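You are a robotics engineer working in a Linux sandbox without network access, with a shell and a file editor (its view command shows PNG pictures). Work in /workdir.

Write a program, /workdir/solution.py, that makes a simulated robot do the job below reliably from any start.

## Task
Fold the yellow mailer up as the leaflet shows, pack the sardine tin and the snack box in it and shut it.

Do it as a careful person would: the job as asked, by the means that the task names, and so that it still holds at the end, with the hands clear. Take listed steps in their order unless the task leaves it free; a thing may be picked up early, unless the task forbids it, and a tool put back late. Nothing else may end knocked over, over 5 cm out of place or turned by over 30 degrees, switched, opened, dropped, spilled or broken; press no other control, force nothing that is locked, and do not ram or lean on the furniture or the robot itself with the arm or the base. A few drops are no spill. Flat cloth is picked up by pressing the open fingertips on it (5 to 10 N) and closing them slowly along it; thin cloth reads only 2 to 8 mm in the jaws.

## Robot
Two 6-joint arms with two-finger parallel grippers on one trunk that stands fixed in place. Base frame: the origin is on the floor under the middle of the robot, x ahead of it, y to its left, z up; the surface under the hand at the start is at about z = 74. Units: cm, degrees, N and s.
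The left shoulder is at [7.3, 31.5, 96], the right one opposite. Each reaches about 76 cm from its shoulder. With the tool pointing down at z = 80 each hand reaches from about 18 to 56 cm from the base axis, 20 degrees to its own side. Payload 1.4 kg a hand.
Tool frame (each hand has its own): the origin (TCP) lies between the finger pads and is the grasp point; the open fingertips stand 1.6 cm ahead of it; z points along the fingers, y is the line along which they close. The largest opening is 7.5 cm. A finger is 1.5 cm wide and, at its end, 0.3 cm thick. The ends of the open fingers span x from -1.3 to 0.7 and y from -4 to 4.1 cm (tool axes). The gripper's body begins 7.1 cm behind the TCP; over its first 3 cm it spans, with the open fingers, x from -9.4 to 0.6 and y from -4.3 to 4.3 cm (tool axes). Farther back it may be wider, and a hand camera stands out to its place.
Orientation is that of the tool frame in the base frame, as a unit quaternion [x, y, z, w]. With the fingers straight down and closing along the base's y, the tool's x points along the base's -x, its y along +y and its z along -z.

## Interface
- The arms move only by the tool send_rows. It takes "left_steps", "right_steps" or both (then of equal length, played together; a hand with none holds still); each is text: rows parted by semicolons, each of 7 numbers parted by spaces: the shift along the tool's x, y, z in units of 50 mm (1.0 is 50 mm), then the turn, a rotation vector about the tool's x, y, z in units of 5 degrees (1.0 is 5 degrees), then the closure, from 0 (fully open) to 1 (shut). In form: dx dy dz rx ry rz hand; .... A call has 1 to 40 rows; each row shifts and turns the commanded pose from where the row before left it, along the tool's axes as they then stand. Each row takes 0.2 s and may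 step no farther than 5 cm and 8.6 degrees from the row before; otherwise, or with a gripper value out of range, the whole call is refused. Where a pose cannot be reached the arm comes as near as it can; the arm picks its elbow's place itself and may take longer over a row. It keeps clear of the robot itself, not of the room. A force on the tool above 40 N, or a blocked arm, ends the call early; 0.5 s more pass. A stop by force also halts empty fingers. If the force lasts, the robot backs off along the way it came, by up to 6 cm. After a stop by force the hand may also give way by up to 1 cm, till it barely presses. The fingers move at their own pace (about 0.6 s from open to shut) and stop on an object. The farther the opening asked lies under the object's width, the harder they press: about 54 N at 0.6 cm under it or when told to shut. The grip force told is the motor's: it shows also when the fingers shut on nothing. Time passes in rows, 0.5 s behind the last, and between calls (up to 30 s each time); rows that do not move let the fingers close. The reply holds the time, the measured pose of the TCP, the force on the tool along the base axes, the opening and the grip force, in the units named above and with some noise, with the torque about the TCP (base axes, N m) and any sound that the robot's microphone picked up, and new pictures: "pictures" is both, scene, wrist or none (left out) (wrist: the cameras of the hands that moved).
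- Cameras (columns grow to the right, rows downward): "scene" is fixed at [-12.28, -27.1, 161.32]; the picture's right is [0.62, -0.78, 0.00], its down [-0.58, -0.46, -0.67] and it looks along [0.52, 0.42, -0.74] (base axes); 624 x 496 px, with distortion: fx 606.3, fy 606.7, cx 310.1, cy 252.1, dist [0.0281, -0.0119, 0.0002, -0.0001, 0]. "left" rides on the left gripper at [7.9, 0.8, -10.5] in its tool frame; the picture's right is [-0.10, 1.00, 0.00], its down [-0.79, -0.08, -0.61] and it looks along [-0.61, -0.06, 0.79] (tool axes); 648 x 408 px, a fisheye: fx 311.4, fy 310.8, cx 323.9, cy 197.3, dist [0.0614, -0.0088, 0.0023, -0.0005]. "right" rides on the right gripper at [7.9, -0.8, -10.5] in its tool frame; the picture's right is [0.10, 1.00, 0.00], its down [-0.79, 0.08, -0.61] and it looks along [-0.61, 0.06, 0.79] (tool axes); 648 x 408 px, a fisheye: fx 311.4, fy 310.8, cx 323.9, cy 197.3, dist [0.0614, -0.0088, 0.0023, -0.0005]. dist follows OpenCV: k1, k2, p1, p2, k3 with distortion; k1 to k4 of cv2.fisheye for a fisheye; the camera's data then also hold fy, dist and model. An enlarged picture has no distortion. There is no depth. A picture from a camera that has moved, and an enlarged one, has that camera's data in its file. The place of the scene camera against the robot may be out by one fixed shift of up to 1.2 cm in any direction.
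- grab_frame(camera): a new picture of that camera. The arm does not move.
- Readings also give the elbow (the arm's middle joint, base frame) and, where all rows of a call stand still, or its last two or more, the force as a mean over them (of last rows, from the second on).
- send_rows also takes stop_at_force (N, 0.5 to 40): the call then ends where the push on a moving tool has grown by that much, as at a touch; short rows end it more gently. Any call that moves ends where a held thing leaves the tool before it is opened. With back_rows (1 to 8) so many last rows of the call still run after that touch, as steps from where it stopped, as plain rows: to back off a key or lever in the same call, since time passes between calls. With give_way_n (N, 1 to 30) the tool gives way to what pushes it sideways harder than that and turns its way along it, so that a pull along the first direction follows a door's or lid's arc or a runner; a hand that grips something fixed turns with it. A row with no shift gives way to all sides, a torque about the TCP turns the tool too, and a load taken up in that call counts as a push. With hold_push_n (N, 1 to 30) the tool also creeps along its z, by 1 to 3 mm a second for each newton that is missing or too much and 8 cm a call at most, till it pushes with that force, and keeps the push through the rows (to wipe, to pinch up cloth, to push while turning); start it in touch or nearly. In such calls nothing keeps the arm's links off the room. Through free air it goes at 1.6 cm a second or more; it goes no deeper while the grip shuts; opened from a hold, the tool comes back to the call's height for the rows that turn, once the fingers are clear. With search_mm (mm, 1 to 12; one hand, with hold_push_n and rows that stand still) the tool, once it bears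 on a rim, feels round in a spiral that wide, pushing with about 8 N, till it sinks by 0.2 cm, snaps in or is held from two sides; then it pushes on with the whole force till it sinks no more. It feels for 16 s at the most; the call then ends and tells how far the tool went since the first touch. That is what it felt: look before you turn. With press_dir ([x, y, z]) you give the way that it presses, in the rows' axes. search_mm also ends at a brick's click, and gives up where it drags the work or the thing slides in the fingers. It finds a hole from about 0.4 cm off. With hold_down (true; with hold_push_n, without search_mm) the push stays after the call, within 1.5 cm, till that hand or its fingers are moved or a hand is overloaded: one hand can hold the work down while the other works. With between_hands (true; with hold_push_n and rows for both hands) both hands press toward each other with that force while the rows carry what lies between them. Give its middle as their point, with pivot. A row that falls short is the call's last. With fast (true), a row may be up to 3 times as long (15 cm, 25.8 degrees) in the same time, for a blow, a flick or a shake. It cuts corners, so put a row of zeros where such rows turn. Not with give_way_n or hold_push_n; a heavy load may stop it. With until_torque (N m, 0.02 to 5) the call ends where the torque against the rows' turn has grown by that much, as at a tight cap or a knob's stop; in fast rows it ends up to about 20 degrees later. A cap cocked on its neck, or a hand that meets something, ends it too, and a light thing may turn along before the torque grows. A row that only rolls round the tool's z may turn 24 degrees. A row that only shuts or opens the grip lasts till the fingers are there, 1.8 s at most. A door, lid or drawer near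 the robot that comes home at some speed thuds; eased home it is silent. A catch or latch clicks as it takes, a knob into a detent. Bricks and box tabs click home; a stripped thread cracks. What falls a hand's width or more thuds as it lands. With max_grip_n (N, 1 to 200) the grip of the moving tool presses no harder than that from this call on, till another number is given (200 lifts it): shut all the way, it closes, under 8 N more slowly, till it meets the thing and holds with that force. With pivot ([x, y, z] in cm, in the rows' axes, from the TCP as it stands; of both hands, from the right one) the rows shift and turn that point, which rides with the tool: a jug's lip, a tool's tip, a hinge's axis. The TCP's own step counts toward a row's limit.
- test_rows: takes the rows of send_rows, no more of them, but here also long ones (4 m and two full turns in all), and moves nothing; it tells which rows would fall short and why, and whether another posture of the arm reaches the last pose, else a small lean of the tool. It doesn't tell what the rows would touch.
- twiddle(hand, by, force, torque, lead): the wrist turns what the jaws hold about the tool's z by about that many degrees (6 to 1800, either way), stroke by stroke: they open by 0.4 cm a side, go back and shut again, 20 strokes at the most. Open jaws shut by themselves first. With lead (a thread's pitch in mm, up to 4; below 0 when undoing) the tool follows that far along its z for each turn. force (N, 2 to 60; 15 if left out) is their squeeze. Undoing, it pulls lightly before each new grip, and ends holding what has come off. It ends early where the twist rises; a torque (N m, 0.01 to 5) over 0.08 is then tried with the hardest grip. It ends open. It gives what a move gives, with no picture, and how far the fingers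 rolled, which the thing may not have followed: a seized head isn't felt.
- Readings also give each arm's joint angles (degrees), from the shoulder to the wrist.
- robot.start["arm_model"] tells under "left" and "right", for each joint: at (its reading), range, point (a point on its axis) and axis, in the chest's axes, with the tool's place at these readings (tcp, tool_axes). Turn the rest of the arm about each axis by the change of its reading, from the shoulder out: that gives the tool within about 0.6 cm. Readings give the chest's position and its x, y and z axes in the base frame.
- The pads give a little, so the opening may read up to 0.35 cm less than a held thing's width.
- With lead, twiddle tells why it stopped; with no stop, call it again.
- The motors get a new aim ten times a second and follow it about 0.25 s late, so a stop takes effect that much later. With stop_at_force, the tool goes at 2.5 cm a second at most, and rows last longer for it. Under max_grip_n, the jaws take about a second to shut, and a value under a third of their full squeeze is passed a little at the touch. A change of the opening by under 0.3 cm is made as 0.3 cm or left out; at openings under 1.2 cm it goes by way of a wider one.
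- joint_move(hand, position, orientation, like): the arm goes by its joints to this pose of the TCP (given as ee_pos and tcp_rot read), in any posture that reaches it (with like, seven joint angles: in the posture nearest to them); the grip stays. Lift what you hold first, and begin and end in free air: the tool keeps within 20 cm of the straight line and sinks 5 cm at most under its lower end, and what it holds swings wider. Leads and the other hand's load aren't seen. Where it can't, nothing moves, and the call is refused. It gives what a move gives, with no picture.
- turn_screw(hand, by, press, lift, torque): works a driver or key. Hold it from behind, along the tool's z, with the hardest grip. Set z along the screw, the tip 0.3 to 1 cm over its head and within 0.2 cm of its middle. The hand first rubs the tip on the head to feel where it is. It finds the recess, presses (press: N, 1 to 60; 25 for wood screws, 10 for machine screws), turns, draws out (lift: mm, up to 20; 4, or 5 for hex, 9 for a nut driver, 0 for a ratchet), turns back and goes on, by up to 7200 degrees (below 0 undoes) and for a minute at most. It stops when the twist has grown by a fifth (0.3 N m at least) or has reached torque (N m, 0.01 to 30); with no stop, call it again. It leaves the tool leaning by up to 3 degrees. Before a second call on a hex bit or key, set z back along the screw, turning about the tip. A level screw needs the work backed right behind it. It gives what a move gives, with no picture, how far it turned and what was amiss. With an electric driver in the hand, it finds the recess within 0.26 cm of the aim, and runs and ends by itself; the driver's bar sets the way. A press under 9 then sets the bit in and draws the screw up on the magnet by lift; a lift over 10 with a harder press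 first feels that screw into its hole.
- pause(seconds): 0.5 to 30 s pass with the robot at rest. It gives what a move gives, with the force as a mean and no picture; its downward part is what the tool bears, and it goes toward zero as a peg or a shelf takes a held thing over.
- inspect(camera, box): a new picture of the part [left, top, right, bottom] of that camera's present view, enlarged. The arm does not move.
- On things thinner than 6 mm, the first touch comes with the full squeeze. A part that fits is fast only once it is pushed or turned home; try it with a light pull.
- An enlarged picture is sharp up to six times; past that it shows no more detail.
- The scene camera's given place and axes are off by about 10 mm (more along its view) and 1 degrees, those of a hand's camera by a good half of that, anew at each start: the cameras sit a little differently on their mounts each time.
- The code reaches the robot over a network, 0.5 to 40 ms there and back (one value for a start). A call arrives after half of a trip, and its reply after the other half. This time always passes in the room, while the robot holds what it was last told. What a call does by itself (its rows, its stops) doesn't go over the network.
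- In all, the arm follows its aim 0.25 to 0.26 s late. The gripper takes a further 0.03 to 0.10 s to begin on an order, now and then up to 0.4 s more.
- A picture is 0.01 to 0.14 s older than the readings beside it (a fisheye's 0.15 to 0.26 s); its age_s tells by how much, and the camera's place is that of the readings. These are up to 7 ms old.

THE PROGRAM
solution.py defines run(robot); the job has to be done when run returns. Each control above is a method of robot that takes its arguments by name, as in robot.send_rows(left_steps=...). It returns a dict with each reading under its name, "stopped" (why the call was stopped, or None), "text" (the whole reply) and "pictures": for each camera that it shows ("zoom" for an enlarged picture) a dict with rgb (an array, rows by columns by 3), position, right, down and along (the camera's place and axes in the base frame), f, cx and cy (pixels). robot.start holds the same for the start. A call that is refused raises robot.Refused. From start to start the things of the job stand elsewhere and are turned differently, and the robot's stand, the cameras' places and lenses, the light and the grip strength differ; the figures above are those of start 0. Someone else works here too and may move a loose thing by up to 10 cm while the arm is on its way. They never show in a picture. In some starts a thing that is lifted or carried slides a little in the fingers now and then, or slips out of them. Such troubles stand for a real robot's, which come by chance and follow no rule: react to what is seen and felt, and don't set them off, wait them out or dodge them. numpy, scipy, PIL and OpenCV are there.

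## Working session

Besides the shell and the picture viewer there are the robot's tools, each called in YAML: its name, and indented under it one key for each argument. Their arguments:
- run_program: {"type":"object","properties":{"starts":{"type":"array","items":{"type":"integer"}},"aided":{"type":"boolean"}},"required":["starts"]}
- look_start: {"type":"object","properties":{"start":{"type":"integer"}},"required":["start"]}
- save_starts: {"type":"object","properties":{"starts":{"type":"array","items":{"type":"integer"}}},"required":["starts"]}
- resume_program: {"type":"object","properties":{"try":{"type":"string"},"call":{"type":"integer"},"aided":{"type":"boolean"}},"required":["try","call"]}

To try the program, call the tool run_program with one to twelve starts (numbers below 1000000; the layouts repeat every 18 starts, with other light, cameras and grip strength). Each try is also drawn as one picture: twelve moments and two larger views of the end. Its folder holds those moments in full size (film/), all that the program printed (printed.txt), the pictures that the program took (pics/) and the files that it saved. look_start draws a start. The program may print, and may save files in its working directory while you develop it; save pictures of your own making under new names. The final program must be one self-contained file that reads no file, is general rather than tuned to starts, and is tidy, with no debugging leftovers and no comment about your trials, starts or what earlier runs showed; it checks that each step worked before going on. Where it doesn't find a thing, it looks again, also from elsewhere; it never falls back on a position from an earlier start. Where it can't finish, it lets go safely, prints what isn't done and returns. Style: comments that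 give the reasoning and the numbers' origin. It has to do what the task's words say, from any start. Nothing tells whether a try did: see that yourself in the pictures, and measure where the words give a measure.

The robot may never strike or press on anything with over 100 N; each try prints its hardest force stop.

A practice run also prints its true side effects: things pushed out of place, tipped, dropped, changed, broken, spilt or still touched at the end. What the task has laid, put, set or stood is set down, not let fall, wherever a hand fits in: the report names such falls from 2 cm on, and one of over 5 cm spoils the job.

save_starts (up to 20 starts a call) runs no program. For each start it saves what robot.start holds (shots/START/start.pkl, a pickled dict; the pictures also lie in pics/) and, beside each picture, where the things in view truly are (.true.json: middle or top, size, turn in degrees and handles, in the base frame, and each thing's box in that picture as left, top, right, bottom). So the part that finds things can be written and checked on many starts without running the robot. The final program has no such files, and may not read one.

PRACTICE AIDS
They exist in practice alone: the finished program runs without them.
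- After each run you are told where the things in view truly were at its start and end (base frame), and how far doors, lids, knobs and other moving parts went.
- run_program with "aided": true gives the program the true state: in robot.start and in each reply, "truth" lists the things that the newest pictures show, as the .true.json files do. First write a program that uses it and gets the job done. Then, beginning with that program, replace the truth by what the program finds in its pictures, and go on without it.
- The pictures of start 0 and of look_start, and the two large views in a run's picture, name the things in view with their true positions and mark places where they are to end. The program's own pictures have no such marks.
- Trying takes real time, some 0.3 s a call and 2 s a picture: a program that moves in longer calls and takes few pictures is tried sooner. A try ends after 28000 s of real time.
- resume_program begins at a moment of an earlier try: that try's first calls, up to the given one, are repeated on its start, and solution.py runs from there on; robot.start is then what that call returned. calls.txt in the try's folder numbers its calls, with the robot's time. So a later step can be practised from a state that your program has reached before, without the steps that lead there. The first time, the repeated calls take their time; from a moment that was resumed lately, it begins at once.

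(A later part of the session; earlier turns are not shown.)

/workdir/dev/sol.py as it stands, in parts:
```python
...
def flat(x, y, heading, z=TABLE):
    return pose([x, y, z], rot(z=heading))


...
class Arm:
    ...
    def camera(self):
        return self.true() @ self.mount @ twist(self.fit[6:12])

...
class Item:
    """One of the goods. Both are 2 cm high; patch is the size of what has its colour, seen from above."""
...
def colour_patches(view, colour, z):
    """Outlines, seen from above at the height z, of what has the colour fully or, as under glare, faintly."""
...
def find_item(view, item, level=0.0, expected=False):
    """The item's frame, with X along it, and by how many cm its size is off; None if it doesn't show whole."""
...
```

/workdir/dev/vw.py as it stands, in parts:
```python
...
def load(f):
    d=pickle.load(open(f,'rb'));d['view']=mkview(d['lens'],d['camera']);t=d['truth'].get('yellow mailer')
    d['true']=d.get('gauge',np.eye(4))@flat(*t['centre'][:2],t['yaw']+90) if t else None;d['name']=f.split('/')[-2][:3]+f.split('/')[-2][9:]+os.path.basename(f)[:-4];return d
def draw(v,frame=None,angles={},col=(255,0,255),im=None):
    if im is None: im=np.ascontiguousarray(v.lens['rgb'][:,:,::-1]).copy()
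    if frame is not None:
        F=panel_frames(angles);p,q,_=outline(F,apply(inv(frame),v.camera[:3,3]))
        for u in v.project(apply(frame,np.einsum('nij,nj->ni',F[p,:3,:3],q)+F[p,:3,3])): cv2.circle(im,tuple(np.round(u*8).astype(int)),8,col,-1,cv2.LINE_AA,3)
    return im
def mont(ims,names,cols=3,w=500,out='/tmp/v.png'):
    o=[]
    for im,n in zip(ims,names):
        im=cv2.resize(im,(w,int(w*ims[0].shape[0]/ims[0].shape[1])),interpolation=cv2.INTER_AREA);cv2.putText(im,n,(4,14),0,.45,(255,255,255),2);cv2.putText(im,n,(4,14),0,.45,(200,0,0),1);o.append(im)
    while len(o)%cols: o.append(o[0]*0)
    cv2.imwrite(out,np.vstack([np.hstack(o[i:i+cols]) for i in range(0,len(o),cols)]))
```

```bash
cd /workdir; for s in 1 4 5 11; do echo "=== $s"; dev/lg 68 $s | grep -v '^#' | cut -c1-150 | tail -42; done
```

```text
=== 1
SURVEY [4, 4] rms 0.67 err [ 0.45 -0.24] -0.5 cpu 2
ROOM {'far': 65, 'left': 39, 'right': -43}
Traceback (most recent call last):
  File "/workdir/dev/exp.py", line 3, in run
    J=Dev(robot);J.prepare();J.save('a');J.fold_up();J.save('b');J.fill();J.save('c');J.close_up()
  File "/workdir/dev/sol.py", line 1339, in prepare
    self.park(item, y)
  File "/workdir/dev/sol.py", line 1300, in park
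    if self.deliver(item, route) is self.left:
  File "/workdir/dev/sol.py", line 1287, in deliver
    raise Trouble(f"the {item.name} can't be got hold of")
sol.Trouble: the snack box can't be got hold of
=== 4
SURVEY [4, 4] rms 0.61 err [0.55 0.25] 1.0 cpu 2
ROOM {'far': 67, 'left': 34, 'right': -44}
  MEASURE err(-0.12,0.07,-0.2) prior(0.0,-0.0,-0) 170 0.98
  MEASURE err(-0.22,-0.10,0.1) prior(1.9,-0.8,17) 183 0.97
  MEASURE err(-0.27,0.14,0.2) prior(-0.0,-0.1,5) 187 0.96
SURVEY [10, 10] rms 0.79 err [ 0.62 -0.1 ] 1.1 cpu 3
SAVED a 174
  MEASURE err(-0.08,0.03,0.2) prior(-0.0,0.0,0) front 0>1.1/0.0 189 0.97
  MEASURE err(-0.22,0.09,-0.8) prior(0.1,0.1,-1) front 13>3.8/2.8 189 0.98
  MEASURE err(-0.19,0.02,-0.9) prior(-0.2,0.1,-1) front 14>10.2/10.4 189 0.98
  MEASURE err(-0.17,0.09,-0.6) prior(-0.3,0.2,-1) front 30>24.1/24.0 193 0.98
  MEASURE err(-0.28,0.14,-0.4) prior(0.3,0.2,-1) front 61>61.3/63.9 195 0.93
  MEASURE err(-0.05,-0.03,-0.1) prior(-0.5,1.3,-14) front 61>63.7/63.4 164 0.96
  MEASURE err(-0.06,0.09,-0.2) prior(-0.5,0.4,-4) front 64>63.7/63.3 177 0.95
  MEASURE err(-0.04,0.05,-0.9) prior(-0.5,0.4,-0) 146 0.95
  MEASURE err(-0.12,0.14,-0.6) prior(0.1,0.2,-0) back 28>26.2/27.0 124 0.89
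  MEASURE err(0.03,0.09,-1.1) prior(-0.3,-0.0,-1) back 82>79.0/78.8 118 0.8
ress, pt=PALM), step=0.3, still=2) for press in (12, 20, 28))
  File "/workdir/dev/sol.py", line 1124, in <genexpr>
    heard = "".join(self.go(arm, side_grip(0, 0.8, press=press, pt=PALM), step=0.3, still=2) for press in (12, 20, 28))
  File "/workdir/dev/sol.py", line 852, in go
    return self.move(self.placed({arm: ways}), **options)
  File "/workdir/dev/h.py", line 39, in move
  File "/workdir/dev/sol.py", line 271, in move
    raise Trouble(reply["stopped"] or "an arm could not go on")
sol.Trouble: stopped in row 2 (right hand): the force on the tool passed its limit at 41 N (the readings are from after the stop); the commanded pose 
=== 5
SURVEY [4, 4] rms 0.76 err [-0.39 -0.22] 0.9 cpu 2
ROOM {'far': 70, 'left': 23, 'right': -53}
Traceback (most recent call last):
  File "/workdir/dev/exp.py", line 3, in run
    J=Dev(robot);J.prepare();J.save('a');J.fold_up();J.save('b');J.fill();J.save('c');J.close_up()
  File "/workdir/dev/sol.py", line 1339, in prepare
    self.park(item, y)
  File "/workdir/dev/sol.py", line 1300, in park
    if self.deliver(item, route) is self.left:
  File "/workdir/dev/sol.py", line 1287, in deliver
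    raise Trouble(f"the {item.name} can't be got hold of")
sol.Trouble: the snack box can't be got hold of
=== 11
SURVEY [4, 4] rms 0.49 err [0.18 0.02] 0.0 cpu 2
ROOM {'far': 71, 'left': 47, 'right': -32}
  MEASURE err(-0.17,-0.14,0.2) prior(-0.1,0.1,-0) 169 0.95
  MEASURE err(-0.25,0.09,-0.5) prior(0.4,-2.0,16) 182 0.96
  MEASURE err(-0.19,0.20,0.3) prior(-1.4,0.4,4) 177 0.96
SURVEY [9, 10] rms 0.76 err [ 0.08 -0.21] -0.2 cpu 2
SAVED a 193
  MEASURE err(-0.13,0.16,0.2) prior(0.0,0.0,0) front 0>1.4/0.0 179 0.98
  MEASURE err(-0.12,0.21,-0.6) prior(0.0,0.3,-1) front 13>11.0/9.6 178 0.98
  MEASURE err(-0.14,0.15,0.3) prior(-0.2,0.3,0) front 30>26.8/26.4 181 0.97
  MEASURE err(-0.11,0.12,-0.5) prior(0.4,0.2,-1) front 39>38.7/65.7 164 0.87
  CHEAT front
  MEASURE err(-0.02,0.22,-0.3) prior(2.9,0.8,-19) front 66>65.3/65.2 148 0.95
  MEASURE err(-0.10,0.06,-0.3) prior(0.5,0.5,-4) front 65>65.1/65.0 165 0.95
  MEASURE err(-0.26,0.23,-0.8) prior(-0.3,0.5,-0) 137 0.96
  MEASURE err(-0.15,-0.12,-0.5) prior(-0.3,0.3,0) back 28>26.4/27.1 108 0.81
  MEASURE err(-0.28,0.16,-1.2) prior(-0.1,-0.3,-1) back 82>77.9/78.1 94 0.73
  MEASURE err(-0.12,0.05,-0.4) prior(-0.0,-0.4,-1) 139 0.75
  MEASURE err(-0.44,0.09,-1.4) prior(0.3,0.0,-0) back 88>86.7/88.0 85 0.69
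SAVED b 426
  MEASURE err(-0.36,-0.14,-0.5) prior(-0.2,-0.1,-2) lid 0>0.7/0.2 124 0.69
SAVED c 484
  MEASURE err(-0.33,0.09,-1.4) prior(-0.3,-0.1,-2) 121 0.66
  MEASURE err(-0.38,0.19,-0.3) prior(-0.0,0.3,-0) lid 1>-0.2/-1.0 91 0.64
  MEASURE err(-0.28,0.14,0.2) prior(-0.5,-0.0,-1) 134 0.66
  MEASURE err(-0.42,0.03,-1.4) prior(-0.2,0.0,-1) lid -0>-0.1/-0.9 91 0.69
  MEASURE err(-0.34,0.07,-0.7) prior(-0.1,0.0,-0) lid -0>1.9/-0.6 134 0.67
```

```bash
cd /workdir; dev/lg 68 1 | grep '^#' | tail -60 | cut -c1-170 | head -34; echo; dev/lg 68 5 | grep '^#' | tail -50 | cut -c1-170 | head -40
```

```text
#2 look_out:891 t4 L(40.0,37.8,99.1)F(-5,0,-4) o7.5 | 
#6 look_out:891 t9 R(40.1,-37.8,99.0) o7.5 | 
#38 pick:1244 t52 L(14.2,22.3,11.0)e(0.1,0.3,0.5)F(7,-2,0) o7.5 |  dM(0.0,0.0,0)
#41 pick:1244 t55 L(16.5,25.1,5.8)F(-7,0,1) o7.5 |  dM(0.0,0.0,0)
#44 pick:1253 t57 L(18.1,26.0,4.2)F(-9,1,0) o7.5 |  dM(0.0,0.0,0)
#45 pick:1253 t57 L(18.4,26.0,4.1) o7.5 |  dM(0.0,0.0,0)
#46 pick:1254 t58 L(19.1,26.4,0.7) o7.5 |  dM(0.0,0.0,0)
#48 jaws t61 L(19.3,26.4,0.7) o5.58 |  dM(0.0,0.0,0)
#49 deliver:1272 t66 L(-8.4,52.1,2.9) o5.58 |  dM(0.0,0.0,0) sar[30.5, 47.0, 77.2],180
#50 deliver:1273 t66 L(-8.3,52.1,2.9) o5.58 |  dM(0.0,0.0,0)
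#51 deliver:1273 t67 L(-8.2,52.2,2.9) o5.58 |  dM(0.0,0.0,0)
#52 deliver:1274 t68 L(-8.3,52.2,1.2) o5.58 |  dM(0.0,0.0,0) sar[30.5, 47.0, 75.5],180
#53 deliver:1274 t69 L(-8.2,52.1,1.2) o5.58 |  dM(0.0,0.0,0)
#54 deliver:1274 t69 L(-8.3,52.2,1.3) o5.58 |  dM(0.0,0.0,0)
#55 deliver:1275 t71 L(-8.3,52.3,0.7)e(-0.1,-0.0,0.4)F(1,1,6) o5.58 |  dM(0.0,0.0,0)
#56 jaws t72 L(-8.5,52.2,0.3) o6.27 |  dM(0.0,0.0,0)
#57 release:1262 t73 L(-8.2,52.7,8.7)e(0.0,0.4,0.4) o6.27 |  dM(0.0,0.0,0)
#59 pick:1244 t77 R(24.9,-20.4,9.0)F(-7,-1,0) o7.5 |  dM(0.0,0.0,0)
#62 pick:1244 t79 R(28.3,-21.3,5.0)F(-7,-1,-0) o7.5 |  dM(0.0,0.0,0)
#68 look_out:891 t85 R(10.1,-31.1,25.1) o7.5 |  dM(0.0,0.0,0)
#72 pick:1244 t90 R(24.8,-20.1,9.0)F(-5,-2,-0) o7.5 |  dM(0.0,0.0,0)
#75 pick:1244 t92 R(28.6,-21.4,5.0)F(-6,-2,1) o7.5 |  dM(0.0,0.0,0)
#81 look_out:891 t99 R(10.3,-31.0,24.9)F(-6,-1,-3) o7.5 |  dM(0.0,0.0,0)
#85 pick:1244 t103 R(25.0,-20.2,8.9)F(-8,-3,-0) o7.5 |  dM(0.0,0.0,0)
#88 pick:1244 t105 R(28.2,-21.2,5.0)F(-7,-0,2) o7.5 |  dM(0.0,0.0,0)
#94 look_out:891 t112 R(10.2,-31.1,24.9) o7.5 |  dM(0.0,0.0,0)
#98 pick:1244 t116 R(24.9,-20.4,8.8) o7.5 |  dM(0.0,0.0,0)
#101 pick:1244 t118 R(28.6,-21.6,4.9)F(-8,-0,-1) o7.5 |  dM(0.0,0.0,0)
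#107 look_out:891 t125 R(10.3,-31.1,25.1)F(-6,-0,-4) o7.5 |  dM(0.0,0.0,0)
#111 pick:1244 t130 R(24.4,-20.3,9.0)F(-7,-2,0) o7.5 |  dM(0.0,0.0,0)
#114 pick:1244 t132 R(28.3,-21.3,5.2)e(-0.2,0.1,0.4)F(-7,-1,1) o7.5 |  dM(0.0,0.0,0)
#120 look_out:891 t138 R(10.5,-30.8,24.8)e(0.1,0.3,-0.2) o7.5 |  dM(0.0,0.0,0)
#124 pick:1244 t143 R(25.2,-20.6,9.0)e(0.2,-0.2,0.1) o7.5 |  dM(0.0,0.0,0)
#127 pick:1244 t145 R(28.4,-21.4,5.1)F(-8,-1,0) o7.5 |  dM(0.0,0.0,0)

#2 look_out:891 t4 L(39.9,38.0,99.0) o7.5 | 
#6 look_out:891 t9 R(40.1,-38.0,99.0) o7.5 | 
#38 pick:1244 t53 L(-12.2,35.4,10.7) o7.5 |  dM(0.0,0.0,0)
#41 pick:1244 t55 L(-9.0,34.8,5.6)F(-6,-2,1) o7.5 |  dM(0.0,0.0,0)
#44 pick:1253 t57 L(-7.1,34.5,4.0)F(-5,-1,2) o7.5 |  dM(0.0,0.0,0)
#45 pick:1253 t58 L(-6.8,34.7,4.2) o7.5 |  dM(0.0,0.0,0)
#46 pick:1253 t58 L(-6.9,34.8,3.9) o7.5 |  dM(0.0,0.0,0)
#47 pick:1254 t60 L(-6.3,34.8,0.9) o7.5 |  dM(0.0,0.0,0)
#48 pick:1254 t60 L(-6.1,34.8,0.8) o7.5 |  dM(0.0,0.0,0)
#50 jaws t63 L(-6.0,34.8,0.8) o5.58 |  dM(0.0,0.0,0)
#51 deliver:1272 t67 L(-37.7,51.7,2.7) o5.58 |  dM(0.0,0.0,0) sar[33.9, 46.8, 76.7],180
#52 deliver:1273 t68 L(-37.7,51.7,2.7) o5.58 |  dM(0.0,0.0,0)
#53 deliver:1273 t69 L(-37.6,51.8,2.8) o5.58 |  dM(0.0,0.0,0)
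#54 deliver:1274 t70 L(-37.6,51.7,1.4) o5.58 |  dM(0.0,0.0,0) sar[34.0, 46.8, 75.3],180
#55 deliver:1275 t71 L(-37.6,51.5,1.0)e(-0.1,-0.2,0.7)F(-1,-2,9) o5.58 |  dM(0.0,0.0,0)
#56 jaws t72 L(-37.6,51.7,0.5) o6.28 |  dM(0.0,0.0,0)
#57 release:1262 t73 L(-37.3,51.8,8.6)e(0.3,0.0,0.3) o6.28 |  dM(0.0,0.0,0)
#58 slide:1218 t76 R(42.2,5.5,9.3)e(-0.3,0.1,0.3)F(-9,-5,1) o2.2 |  dM(0.0,0.0,0)
#61 slide:1223 t78 R(42.4,5.5,3.0)F(6,4,-1) o2.2 |  dM(0.0,0.0,0)
#62 slide:1223 t79 R(42.5,5.5,2.8) o2.2 |  dM(0.0,0.0,0)
#63 slide:1223 t80 R(42.7,5.4,2.8) o2.2 |  dM(0.0,0.0,0)
#64 slide:1224 t81 R(42.7,5.6,2.6)e(0.1,0.3,0.6)F(-3,-0,8) o2.18 |  dM(0.0,0.0,0)
#65 slide:1225 t84 R(29.9,4.1,3.0)e(1.3,0.5,1.0)F(5,2,3) o2.16 |  dM(-3.3,-0.9,2) sna[59.9, -30.9, 75.0],65
#66 slide:1226 t86 R(28.8,3.5,8.7)e(0.1,-0.2,-0.3) o2.2 |  dM(-3.3,-0.9,2)
#70 pick:1244 t90 R(31.0,-3.2,9.1)F(-9,-2,-1) o7.49 |  dM(-3.3,-0.9,2)
#73 pick:1244 t93 R(30.2,0.9,5.1)e(-0.1,0.3,0.2) o7.49 |  dM(-3.3,-0.9,2)
#79 pick:1244 t99 R(30.9,-3.6,9.0)F(-10,-3,-0) o7.49 |  dM(-3.3,-0.9,2)
#82 pick:1244 t102 R(30.1,0.7,4.9)F(-8,-3,1) o7.49 |  dM(-3.3,-0.9,2)
#88 pick:1244 t108 R(31.2,-3.5,8.9)F(-11,-3,-1) o7.49 |  dM(-3.3,-0.9,2)
#91 pick:1244 t110 R(30.2,0.6,4.9)F(-6,-3,1) o7.49 |  dM(-3.3,-0.9,2)
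#97 pick:1244 t117 R(31.3,-3.5,9.0)F(-11,-4,-0) o7.49 |  dM(-3.3,-0.9,2)
#100 pick:1244 t119 R(30.0,0.5,4.8)F(-7,-3,0) o7.49 |  dM(-3.3,-0.9,2)
#106 pick:1244 t126 R(31.2,-3.6,9.1)F(-9,-2,-0) o7.49 |  dM(-3.3,-0.9,2)
#109 pick:1244 t128 R(30.2,0.6,4.8)F(-5,-3,0) o7.49 |  dM(-3.3,-0.9,2)
#115 pick:1244 t135 R(31.3,-3.4,9.1)F(-10,-2,-0) o7.49 |  dM(-3.3,-0.9,2)
#118 pick:1244 t137 R(30.1,0.5,4.8)F(6,2,-1) o7.49 |  dM(-3.3,-0.9,2)
#124 pick:1244 t144 R(31.0,-3.5,9.0)F(-8,-3,-1) o7.49 |  dM(-3.3,-0.9,2)
#127 pick:1244 t146 R(30.2,0.5,5.0) o7.49 |  dM(-3.3,-0.9,2)
#133 pick:1244 t153 R(31.1,-3.4,9.1)F(-9,-2,-0) o7.49 |  dM(-3.3,-0.9,2)
#136 pick:1244 t155 R(30.1,0.7,4.8) o7.49 |  dM(-3.3,-0.9,2)
```

View /workdir/runs/068_start11/film.png

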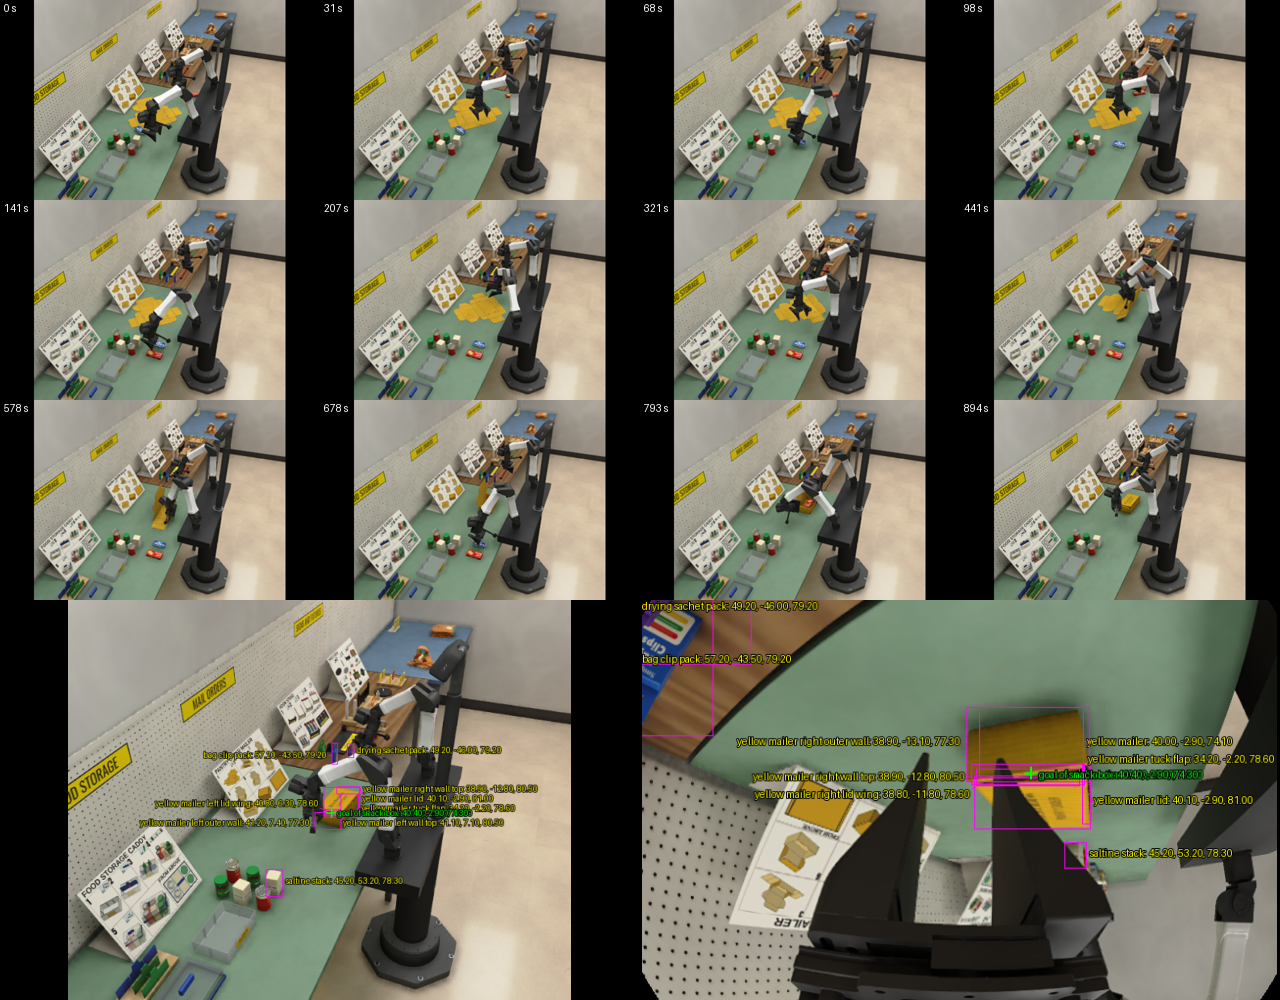

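```bash
cd /workdir; dev/lg 68 11 548 | cut -c1-200; cat > /tmp/t.py <<'E'
from vw import *
ims=[];ns=[]
for st,ns_ in ((1,(61,64,77)),(5,(72,75,84))):
    fs=sorted(glob.glob(f'/workdir/runs/068_start{st}/v*_r.pkl'))
    for f in fs:
        n=int(os.path.basename(f)[1:4])
        if n in ns_:
            d=load(f);v=d['view'];it=Item("snack box", "red", (11.5, 5.2), 5.2, 9, True);t=d['truth']['snack box'];it.frame=flat(*t['centre'][:2],t['yaw'])
            r=find_item(v,it,expected=True);print(f,r and (r[0][:2,3],r[1]),v.camera[:3,3],t['centre'],[cv2.minAreaRect(s) for s in colour_patches(v,'red',76)])
            ims.append(draw(v));ns.append(d['name'])
mont(ims,ns,3,420)
E
dev/py /tmp/t.py
```

```text
#548 place_backstop:1149 t826 R(7.0,-1.3,3.0) o0.0 | BW90 FW90 rI94 rW94 rP86 dM(0.2,-0.0,0)
#549 place_backstop:1149 t826 R(6.9,-1.2,3.0) o0.0 | BW90 FW90 rI94 rW94 rP86 dM(0.1,-0.0,0)
#550 locate:926 t828 L(-5.8,8.4,20.4) o7.46 | BW90 FW90 rI94 rW94 rP86 dM(0.1,-0.0,0)
  MEASURE err(-0.34,0.07,-0.7) prior(-0.1,0.0,-0) lid -0>1.9/-0.6 134 0.67
#553 fold_tuck:1155 t834 L(6.4,9.2,24.6)F(-6,-1,-1) o4.17 | BW90 FW90 rI94 rW94 rP86 dM(0.3,-0.1,1)
#554 fold_tuck:1156 t835 L(6.2,5.3,21.8) o4.17 | BW90 FW90 rI94 rW94 rP86 dM(0.3,-0.1,1)
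#556 jaws t839 L(6.3,5.4,21.4) o0.24 | BW90 FW90 rI94 rW94 rP86 dM(0.3,-0.1,1)
#557 fold_tuck:1158 t843 L(2.2,5.4,18.9)e(-0.8,0.1,-0.1) o0.24 | BW90 FW90 L7 rI94 rW94 rP86 T70 dM(0.4,0.0,-1)
#559 fold_tuck:1160 t849 L(3.7,5.4,20.6)e(-0.3,0.1,-0.1) o0.24 | BW91 FW90 L3 rI94 rW94 rP86 T40 dM(0.3,0.0,1)
#560 jaws t850 L(3.9,5.5,20.8) o3.03 | BW91 FW90 rI94 rW94 rP86 T38 dM(0.3,0.0,1)
#561 fold_tuck:1162 t851 L(0.4,12.8,24.5) o3.03 | BW91 FW90 rI94 rW94 rP86 dM(0.3,0.0,1)
#562 shut:1167 t856 L(6.1,-2.8,23.5)e(-0.2,0.2,0.3)F(-8,5,-4) o7.5 | BW91 FW90 rI94 rW94 rP86 T38 dM(0.3,0.0,1)
#563 shut:1168 t857 L(4.6,-2.8,21.8)F(7,-4,3) o7.5 | BW91 FW90 rI94 rW94 rP86 T38 dM(0.3,0.0,1)
#564 shut:1168 t858 L(4.6,-2.9,21.9)F(-5,5,-3) o7.5 | BW91 FW90 rI94 rW94 rP86 T38 dM(0.3,0.0,1)
#565 shut:1168 t859 L(4.8,-3.0,22.4)e(-0.0,-0.0,0.5) o7.5 | BW91 FW90 rI94 rW94 rP86 T38 dM(0.3,0.0,1)
#566 shut:1172 t860 L(2.0,-3.0,20.8)e(0.7,-0.0,0.4) o7.19 R(7.0,-1.1,3.1) o0.0 | BW91 FW90 L8 rI94 rW94 rP86 T39 dM(0.2,0.0,1)
#567 shut:1172 t861 L(1.6,-3.1,20.8)e(0.3,-0.1,0.3)F(4,-3,2) o7.19 R(6.8,-1.1,3.1) o0.0 | BW91 FW90 L9 rI94 rW94 rP86 T41 dM(0.1,-0.2,-0)
#568 shut:1172 t862 L(-1.0,-3.2,19.4)e(0.2,-0.2,0.3)F(-5,4,-2) o7.17 R(7.2,-1.2,3.0) o0.0 | BW91 FW90 L19 rI94 rW94 rP86 T46 dM(0.3,-0.2,-0)t1
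#569 shut:1172 t864 L(-3.2,-3.2,17.5) o6.87 R(7.2,-1.2,3.0) o0.0 | BW91 FW90 L31 rI94 rW94 rP86 T50 dM(0.3,-0.2,-0)
#570 shut:1172 t866 L(-4.8,-3.0,15.5)e(-0.6,-0.0,-0.3) o6.56 R(7.0,-1.1,3.3) o0.0 | BW91 FW90 L41 rI94 rW94 rP86 T51 dM(0.3,-0.2,-0)
#571 shut:1172 t866 L(-4.8,-3.0,15.5)e(-0.6,-0.0,-0.3) o6.56 R(7.0,-1.1,3.3) o0.0 | BW91 FW90 L41 rI94 rW94 rP86 T51 dM(0.3,-0.2,-0)
#572 shut:1172 t868 L(-5.0,-3.0,14.4)e(-0.5,-0.0,0.3) o6.02 R(7.2,-1.1,3.3) o0.0 | BW91 FW90 L44 rI94 rW94 rP86 T60 dM(0.5,-0.2,-0)
#573 shut:1172 t869 L(-5.1,-3.1,14.3)e(-0.5,-0.1,0.2) o6.02 R(7.3,-1.1,3.3) o0.0 | BW91 FW90 L44 rI94 rW94 rP86 T61 dM(0.6,-0.2,-0)
#574 shut:1172 t870 L(-5.3,-3.1,12.7)e(-0.9,-0.1,-0.1)F(-4,-2,5) o5.47 R(7.4,-1.1,3.2) o0.0 | BW91 FW90 L50 rI94 rW94 rP86 T72 dM(0.7,-0.3,-0)
#575 shut:1172 t870 L(-5.3,-3.2,12.6)e(-0.9,-0.2,-0.2)F(-7,1,4) o5.47 R(7.5,-1.1,3.3) o0.0 | BW91 FW90 L50 rI94 rW94 rP86 T74 dM(0.7,-0.3,-0)
#576 shut:1172 t871 L(-4.7,-3.2,11.5)e(-0.4,-0.2,-0.1)F(-4,-2,4) o4.96 R(7.3,-1.1,3.2) o0.0 | BW91 FW90 L51 rI94 rW94 rP86 T99 dM(0.5,-0.3,-0)
#577 shut:1172 t872 L(-4.4,-3.2,11.4)e(-0.1,-0.2,-0.3)F(-8,0,3) o4.96 R(7.4,-1.2,3.3)e(0.4,0.0,0.2) o0.0 | BW91 FW90 L51 rI94 rW94 rP86 T104 dM(0.5,-0.3,-0)
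#578 shut:1172 t873 L(-4.8,-3.2,10.4)F(-6,1,3) o4.96 R(7.1,-1.1,3.2) o0.0 | BW91 FW90 L56 rI94 rW94 rP86 T108 dM(0.3,-0.3,-0)
#579 shut:1172 t874 L(-5.0,-3.1,9.3) o5.29 R(7.2,-1.2,3.2)e(0.4,0.0,0.1) o0.0 | BW91 FW90 L61 rI94 rW94 rP86 T107 dM(0.4,-0.3,-0)
#580 shut:1172 t875 L(-5.2,-3.2,8.0) o5.63 R(7.2,-1.1,3.1) o0.0 | BW91 FW90 L68 rI94 rW94 rP86 T107 dM(0.4,-0.3,-0)
#581 shut:1172 t876 L(-5.4,-3.1,7.5)e(0.2,-0.1,0.3)F(-4,-2,3) o6.05 R(7.3,-1.3,3.2)e(0.4,-0.1,0.1)F(4,3,1) o0.0 | BW91 FW90 L70 rI94 rW94 rP86 T106 dM(0.4,-0.3,-1)
#582 shut:1172 t877 L(-5.5,-3.0,7.2)F(-5,-0,4) o6.04 R(7.1,-1.4,3.2)e(0.4,-0.2,0.1) o0.0 | BW91 FW90 L72 rI94 rW94 rP86 T102 dM(0.3,-0.3,-1)
#583 shut:1172 t878 L(-5.5,-2.8,7.2)e(0.7,0.2,0.3)F(-5,0,5) o6.34 R(7.2,-1.3,3.2)e(0.3,-0.1,0.1) o0.0 | BW90 FW90 L74 rI94 rW94 rP86 T101 dM(0.4,-0.3,-1)
#584 shut:1172 t879 L(-5.5,-2.8,7.1)e(0.7,0.2,0.2)F(-3,-1,5) o6.36 R(7.2,-1.3,3.1) o0.0 | BW90 FW90 L76 rI94 rW94 rP86 T101 dM(0.4,-0.3,-1)
#585 shut:1172 t880 L(-5.8,-2.6,6.6)e(1.0,0.4,-0.0)F(-3,1,5) o7.24 R(7.1,-1.3,3.2) o0.0 | BW91 FW90 L81 rI94 rW94 rP86 T98 dM(0.3,-0.3,-1)
#586 shut:1172 t881 L(-5.9,-2.7,6.6)e(0.9,0.3,-0.0)F(-3,2,5) o7.24 R(7.1,-1.3,3.2) o0.0 | BW91 FW90 L82 rI94 rW94 rP86 T97 dM(0.3,-0.3,-1)
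#587 shut:1172 t882 L(-6.3,-2.8,6.6)e(0.7,0.2,0.3) o7.5 R(6.6,-1.4,3.0)e(-0.3,-0.2,-0.1) o0.0 | BW91 FW90 L83 rI94 rW94 rP86 T96 dM(-0.1,-0.4,-1)
#588 shut:1172 t883 L(-6.4,-2.8,6.5)e(0.6,0.2,0.2)F(-2,1,7) o7.5 R(6.7,-1.4,2.9)e(-0.3,-0.2,-0.2) o0.0 | BW91 FW90 L83 rI94 rW94 rP86 T96 dM(-0.1,-0.4,-1)
#589 shut:1176 t885 L(-0.0,-3.2,8.0)e(0.8,-0.2,1.4)F(1,2,10) o7.46 | BW91 FW87 L83 rI94 rW94 rP86 T95 dM(-0.2,-0.3,-1)t6 sar[39.6, -3.1, 75.9],-97 sna[39.5, -3.0, 77.9],-97
#590 shut:1176 t886 L(0.0,-3.1,7.9)e(0.8,-0.1,1.3)F(2,0,17) o7.48 | BW91 FW87 L84 rI94 rW94 rP86 T94 dM(-0.2,-0.4,-1)t6
#591 shut:1177 t887 L(-1.1,-2.7,8.0)e(-0.3,0.3,-0.0)F(3,-6,-2) o7.5 | BW91 FW89 L84 rI94 rW94 rP86 T95 dM(-0.4,-0.4,-1)
#592 remove_backstop:1152 t891 R(-1.8,-27.0,13.8) o2.98 | BW91 FW89 L84 rI94 rW94 rP86 T95 dM(-0.4,-0.4,-1)
#593 shut:1179 t894 L(-2.2,27.6,14.2)e(-0.2,0.6,0.2) o3.01 | rI94 rW94 rP86 dM(-0.4,-0.4,-1)
/workdir/runs/068_start1/v061_r.pkl (array([ 62.63, -32.32]), 0.47376537322998047) [ 44.7  -24.41  88.82] [62.7, -32.1, 75.0] [((61.77772521972656, -31.863037109375), (5.046138763427734, 12.830703735351562), 61.7625732421875), ((61.79665756225586, -31.868629455566406), (5.111749172210693, 12.917035102844238), 61.3895378112793)]
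/workdir/runs/068_start1/v064_r.pkl None [ 48.05 -25.65  84.81] [62.7, -32.1, 75.0] [((61.61689758300781, -32.019290924072266), (4.968141555786133, 12.643794059753418), 61.18924331665039), ((61.64215087890625, -32.01449966430664), (5.000971794128418, 12.69477653503418), 61.55704879760742)]
/workdir/runs/068_start1/v077_r.pkl None [ 48.31 -25.87  84.88] [62.7, -32.1, 75.0] [((61.56636428833008, -32.07025146484375), (4.974714756011963, 12.525505065917969), 61.18924331665039), ((61.579315185546875, -32.06104278564453), (5.011023998260498, 12.580564498901367), 61.47688674926758)]
/workdir/runs/068_start5/v072_r.pkl (array([ 59.41, -30.61]), 0.541865348815918) [ 50.47 -49.66  89.6 ] [59.8, -30.9, 75.0] [((58.96331787109375, -31.50680160522461), (12.928828239440918, 5.094356536865234), 65.43280792236328), ((58.98507308959961, -31.510189056396484), (12.953719139099121, 5.1483845710754395), 64.88516235351562)]
/workdir/runs/068_start5/v075_r.pkl None [ 52.5  -45.97  85.55] [59.8, -30.9, 75.0] [((58.978736877441406, -31.413410186767578), (12.849678039550781, 5.065566062927246), 64.98312377929688), ((58.99563217163086, -31.40264129638672), (13.004653930664062, 5.076230049133301), 64.88516998291016)]
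/workdir/runs/068_start5/v084_r.pkl None [ 52.36 -46.01  85.37] [59.8, -30.9, 75.0] [((58.96697235107422, -31.402145385742188), (12.9386568069458, 5.095409393310547), 64.35897827148438), ((58.9593391418457, -31.407732009887695), (12.961315155029297, 5.095097541809082), 64.4400405883789)]
```

View /tmp/v.png

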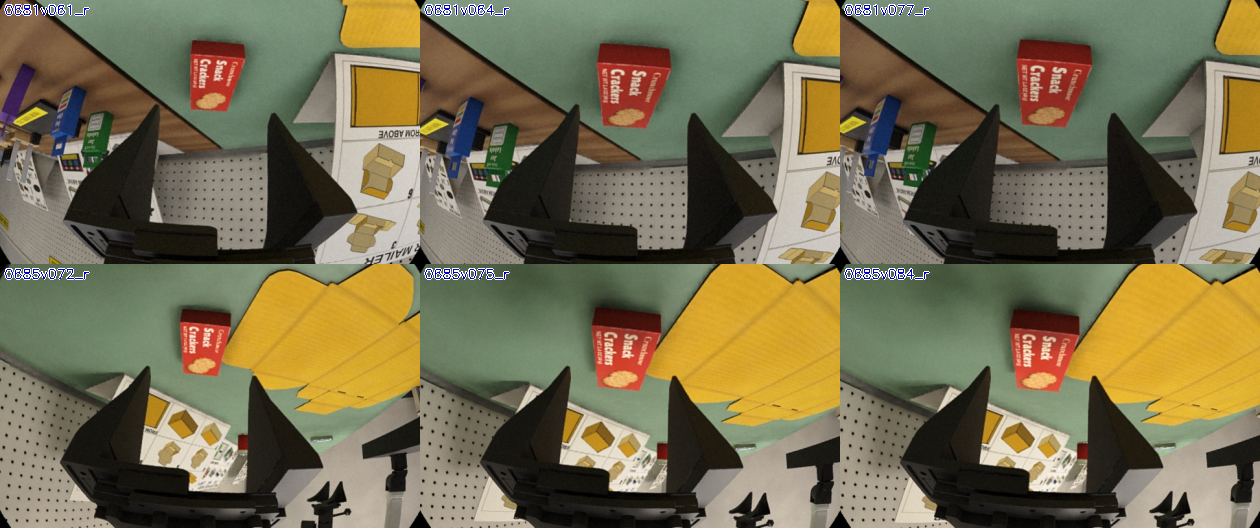

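```bash
cd /workdir; dev/lg 68 4 300 | grep '^#' | cut -c1-200 | tail -40; echo; dev/lg 68 11 | grep 'roll_side:11[12][0-9]\|click' | cut -c1-200 | tail -46 | grep -v ':111[0-6]'
```

```text
#314 carry:1011 t507 L(-5.4,4.0,2.9)e(0.5,-0.1,-0.1) o0.2 | BW79 FW88 dM(0.9,-0.1,1)
#315 carry:1012 t508 L(-5.4,4.1,2.8)e(0.5,-0.1,0.3)F(-3,3,8) o0.2 | BW79 FW88 dM(0.9,-0.1,2)
#316 carry:1012 t509 L(-5.4,4.0,2.8)e(0.5,-0.1,0.3)F(2,0,8) o0.2 | BW79 FW89 dM(0.9,-0.1,2)
#317 carry:1012 t510 L(-5.4,4.0,2.8)e(0.5,-0.2,0.3)F(-0,2,10) o0.2 | BW79 FW89 dM(0.9,-0.1,2)
#318 locate:926 t511 R(-5.5,-8.5,20.2)F(-4,-3,-2) o7.52 | BW79 FW89 rW6 dM(0.3,0.0,1)
#321 fold_ears:1084 t515 R(-7.9,-19.0,5.7) o0.0 | BW79 FW89 dM(-0.0,-0.1,1)
#322 fold_ears:1086 t516 R(-7.9,-18.0,3.0) o0.0 | BW79 FW89 dM(-0.0,-0.1,1)
#323 fold_ears:1086 t516 R(-8.0,-18.0,2.9) o0.0 | BW79 FW89 dM(-0.0,-0.1,1)
#324 fold_ears:1086 t517 R(-8.0,-18.0,3.1) o0.0 | BW79 FW89 dM(-0.0,-0.1,1)
#325 fold_ears:1087 t523 R(-3.8,-6.3,3.4)e(0.5,-0.2,0.2) o0.0 | BW79 FW89 rFE157 rW6 dM(0.1,0.0,1)
#326 fold_ears:1088 t525 R(-0.8,-14.1,5.4)e(0.2,-0.1,0.4) o0.0 | BW79 FW89 rW6 dM(0.1,0.0,1)
#327 fold_ears:1091 t528 R(9.1,-22.0,7.0)F(-8,3,2) o0.0 | BW79 FW89 rW6 dM(0.0,0.0,1)
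#328 fold_ears:1093 t530 R(8.4,-18.0,1.1) o0.0 | BW79 FW89 rW6 dM(0.0,0.0,1)
#329 fold_ears:1094 t535 R(4.2,-6.0,1.5)e(-0.2,0.1,-0.4) o0.0 | BW77 FW89 rBE158 rW6 dM(-0.1,-0.1,1)
#330 fold_ears:1095 t538 R(2.1,-19.1,4.9) o0.0 | BW77 FW89 rW6 dM(-0.1,-0.1,1)
#331 straighten_back_wall:1102 t540 R(9.5,-8.5,3.4) o0.0 | BW77 FW89 rW6 dM(-0.1,-0.1,1)
#332 straighten_back_wall:1103 t542 R(6.5,-8.5,3.4)F(5,-2,-2) o0.0 | BW92 FW89 rW6 dM(-0.3,-0.1,0)
#334 straighten_back_wall:1105 t549 R(9.5,-18.1,3.7)F(-8,4,3) o0.0 | BW83 FW89 rW6 dM(-0.3,-0.1,0)
#335 roll_side:1110 t550 R(1.2,-26.9,5.8)F(3,-3,-3) o0.0 | BW83 FW89 dM(-0.1,-0.0,1)
#336 roll_side:1111 t552 L(-6.2,4.5,3.3)F(1,-3,7) o0.2 | BW83 FW90 lO2 dM(-0.3,0.1,-0)t4
#337 roll_side:1112 t553 R(1.0,-25.8,1.1) o0.0 | BW83 FW90 lO2 dM(-0.3,0.1,-0)t3
#338 roll_side:1112 t554 R(1.0,-25.9,1.2) o0.0 | BW83 FW90 lO2 dM(-0.3,0.1,-0)t3
#339 roll_side:1113 t554 R(1.1,-22.2,1.1)e(0.1,-0.4,-0.1) o0.0 | BW83 FW90 lO2 dM(-0.2,0.3,1)t3
#340 roll_side:1115 t556 R(1.4,-22.4,2.0)e(0.4,-0.8,-0.5) o0.0 L(-6.6,3.9,2.8)e(-0.4,-0.2,0.3)F(-3,7,8) o0.24 | BW82 FW92 rI5 rO8 rP6 dM(-0.3,-0.0,2)
#341 roll_side:1117 t557 R(1.6,-20.3,6.4)e(0.1,-0.6,-0.5) o0.0 | BW82 FW92 rI10 rW6 rO25 rP11 dM(-0.3,-0.0,2)
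#342 roll_side:1117 t559 R(2.1,-16.1,9.8)e(-0.1,-0.5,-0.7)F(2,-1,-5) o0.0 | BW82 FW92 rI7 rW6 rO55 rP8 dM(-0.3,-0.0,2)
#343 roll_side:1117 t560 R(2.6,-10.6,11.4)e(0.1,-0.5,-0.3) o2.96 | BW82 FW92 rI6 rW6 rO86 rP7 dM(-0.3,-0.0,2)
#344 roll_side:1117 t561 R(3.4,-8.3,11.3)e(0.9,-0.7,0.3) o5.96 | BW82 FW92 rI13 rW6 rP16 dM(-0.3,-0.0,2)
#345 roll_side:1117 t562 R(3.6,-5.9,9.9)e(1.1,-0.2,0.9) o7.04 | BW82 FW92 rI14 rW6 rP44 dM(-0.3,-0.0,2)
#346 roll_side:1117 t563 R(2.7,-5.5,6.8)e(0.2,-0.4,-0.1) o7.04 | BW82 FW92 rI35 rW6 rP62 dM(-0.3,-0.0,2)
#347 roll_side:1117 t564 R(2.7,-5.5,4.8)e(0.2,-0.3,-0.2) o6.44 | BW83 FW91 rI57 rW6 rP64 dM(-0.3,-0.0,2)
#348 roll_side:1117 t565 R(2.2,-6.2,2.5)e(-0.3,-0.1,-0.6) o5.04 | BW83 FW91 rI75 rW6 rP68 dM(-0.3,-0.1,1)
#349 roll_side:1117 t566 R(1.9,-7.2,1.5)e(-0.6,-0.2,-0.4) o3.84 | BW83 FW91 rI86 rW6 rP69 dM(-0.3,-0.2,1)
#350 roll_side:1118 t567 R(2.0,-9.5,1.4)e(-0.5,-0.2,0.2)F(-5,-5,10) o3.2 | BW83 FW91 rW6 rP70 dM(-0.3,-0.2,1)
#351 roll_side:1118 t568 R(2.0,-9.7,1.3)e(-0.5,-0.4,0.1)F(-8,-7,14) o3.2 | BW83 FW91 rW6 rP70 dM(-0.3,-0.2,1)
#352 roll_side:1119 t569 R(2.4,-10.5,1.5)e(-0.1,-0.6,0.3)F(-3,-1,12) o0.84 | BW83 FW91 rI112 rW6 rP68 dM(-0.2,-0.1,2)
#353 jaws t570 R(2.4,-10.5,1.5)e(-0.1,-0.6,0.3)F(-2,-1,9) o0.88 | BW83 FW91 rI112 rW6 rP68 dM(-0.1,-0.1,2)
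#354 <genexpr>:1124 t572 R(-4.0,-10.3,7.3)e(0.0,-0.4,0.7)F(-5,-1,29) o0.92 | BW83 FW91 rI110 rW6 rP70 dM(-0.2,-0.1,2)
#355 <genexpr>:1124 t573 R(-4.1,-10.4,6.9)e(-0.1,-0.5,0.3)F(-4,-2,34) o0.92 | BW83 FW91 rI109 rW6 rP71 dM(-0.2,-0.1,2)
#356 <genexpr>:1124 t574 R(2.8,-10.3,1.7) o0.92 | BW83 FW91 rI110 rW6 rP70 dM(0.0,-0.2,2) stopped in row 2 (right hand): the force on the tool passed its limit at 41 N (the readings are from

#346 roll_side:1117 t552 R(1.7,-20.0,6.6)e(0.2,-0.3,-0.2) o0.0 | BW80 FW91 rBE84 rI9 rW5 rO27 rP10 dM(0.2,-0.1,2)
#347 roll_side:1117 t554 R(2.1,-16.1,9.9)e(-0.1,-0.5,-0.6) o0.0 | BW80 FW91 rBE84 rI7 rW5 rO55 rP8 dM(0.2,-0.1,2)
#348 roll_side:1117 t555 R(2.7,-10.5,11.7)e(0.2,-0.3,-0.0) o2.98 | BW80 FW91 rI6 rW5 rO86 rP7 dM(0.2,-0.1,2)
#349 roll_side:1117 t556 R(3.4,-8.1,11.6)e(0.9,-0.5,0.6) o5.97 | BW80 FW91 rI13 rW5 rP16 dM(0.2,-0.1,2)
#350 roll_side:1117 t557 R(3.8,-5.5,10.3)e(1.3,0.2,1.3) o6.95 | BW80 FW91 rI14 rW5 rP43 dM(0.2,-0.1,2)
#351 roll_side:1117 t558 R(2.9,-5.4,7.0)e(0.4,-0.3,0.1) o6.97 | BW81 FW91 rBE95 rI24 rW5 rP69 dM(0.2,-0.1,2)
#352 roll_side:1117 t559 R(2.9,-5.4,5.1)e(0.4,-0.2,0.2) o6.48 | BW81 FW91 rBE96 rI47 rW5 rP71 dM(0.2,-0.1,2)
#353 roll_side:1117 t560 R(2.7,-5.9,3.2) o5.0 | BW81 FW91 rI68 rW5 rP70 dM(0.2,-0.1,2)
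#354 roll_side:1117 t561 R(2.4,-6.6,1.8)e(-0.1,0.4,-0.1) o3.83 | BW82 FW91 rI83 rW5 rP68 dM(0.2,-0.2,2)
#355 roll_side:1118 t562 R(2.5,-8.9,1.6)e(-0.0,0.4,0.4)F(-1,-0,6) o3.09 | BW82 FW91 rW5 rP67 dM(0.2,-0.2,2)
#356 roll_side:1118 t563 R(2.5,-9.1,1.5)e(0.0,0.2,0.3)F(-2,-1,10) o3.08 | BW82 FW91 rW5 rP67 dM(0.2,-0.2,2)
#357 roll_side:1119 t564 R(2.5,-10.3,1.6)e(0.0,-0.4,0.4)F(-0,0,7) o0.87 | BW82 FW91 rI111 rW5 rP69 dM(0.2,-0.2,2)t1
#361 <genexpr>:1124 t569 R(-4.2,-10.2,6.5)F(-4,-2,35) o0.94 | BW88 FW90 rI96 rW5 rP84 dM(0.2,-0.2,2) heard: click, click
#362 roll_side:1125 t570 R(2.7,-10.2,1.5)e(0.2,-0.3,-0.1) o0.94 | BW88 FW90 rI94 rW5 rP87 dM(0.2,-0.2,2)
#364 roll_side:1127 t573 R(0.1,-10.1,8.7)e(0.1,-0.2,-0.3) o3.03 | BW88 FW90 rI93 rW5 rP86 dM(0.2,-0.2,2)
#407 roll_side:1117 t634 L(1.4,19.9,6.8) o0.0 | BW88 FW89 lBE83 lI8 lO28 lP9 rI93 rP86 dM(0.7,0.4,2)t1
#408 roll_side:1117 t636 L(2.0,15.9,10.5)e(-0.2,0.3,0.0) o0.0 | BW88 FW89 lBE86 lI7 lO57 lP8 rI93 rP86 dM(0.9,0.3,1)t1
#409 roll_side:1117 t637 L(2.3,10.3,12.0) o2.96 | BW88 FW89 lI6 lO87 lP7 rI93 rP86 dM(0.7,0.1,1)t1
#410 roll_side:1117 t638 L(3.0,7.9,11.9)e(0.5,0.3,0.9)F(-5,2,4) o6.02 | FW89 lI14 lP17 rI93 rP86 dM(0.8,0.0,1)t1
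#411 roll_side:1117 t639 L(3.3,5.7,10.5)e(0.8,-0.0,1.5)F(-0,3,5) o7.0 | FW89 lI14 lP41 rI93 rP86 dM(0.8,0.0,1)t1
#412 roll_side:1117 t640 L(2.1,5.4,6.7)e(-0.4,0.3,-0.2) o7.0 | BW88 FW89 lI12 lP84 rI93 rP86 dM(0.8,0.0,1)t1
#413 roll_side:1117 t641 L(2.2,5.4,5.0) o6.51 | BW88 FW89 lI15 lP99 rI93 rP86 dM(0.8,0.0,1)t1
#414 roll_side:1117 t642 L(2.4,5.8,3.3)e(-0.1,-0.3,0.2) o5.03 | BW88 FW89 lI34 lP100 rI93 rP86 dM(0.7,0.0,1)t1
#415 roll_side:1117 t643 L(2.1,7.0,1.8)e(-0.4,-0.1,-0.1) o3.81 | BW88 FW89 lI54 lP99 rI93 rP86 dM(0.6,0.1,1)t1
#416 roll_side:1118 t644 L(2.1,8.9,1.4)e(-0.4,-0.4,0.2)F(-1,2,5) o3.25 | BW88 FW89 lI60 lP99 rI93 rP86 dM(0.7,0.0,2)
#417 roll_side:1118 t645 L(2.3,9.0,1.3)F(-4,3,9) o3.25 | BW88 FW89 lI61 lP99 rI93 rP86 dM(0.8,-0.1,2)
#418 roll_side:1119 t646 L(2.8,9.7,1.7)e(0.3,-0.2,0.5) o0.83 | BW88 FW90 lI108 lP72 rI93 rP86 dM(1.3,-0.2,1)t2
#420 <genexpr>:1124 t649 L(-3.6,9.8,7.3)e(0.4,-0.1,0.7)F(-2,2,19) o0.92 | BW89 FW90 lI99 lP82 rI93 rP86 dM(1.2,-0.4,0)t2 heard: click, click
#423 roll_side:1125 t653 L(2.8,9.9,1.8)e(0.3,0.0,0.2) o0.92 | BW89 FW90 rI93 rP86 dM(1.2,-0.1,1)t1
#425 roll_side:1127 t655 L(0.3,10.3,9.2)e(0.3,0.4,0.2) o3.03 | FW90 rI93 rP86 dM(1.1,0.0,1)t1
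```

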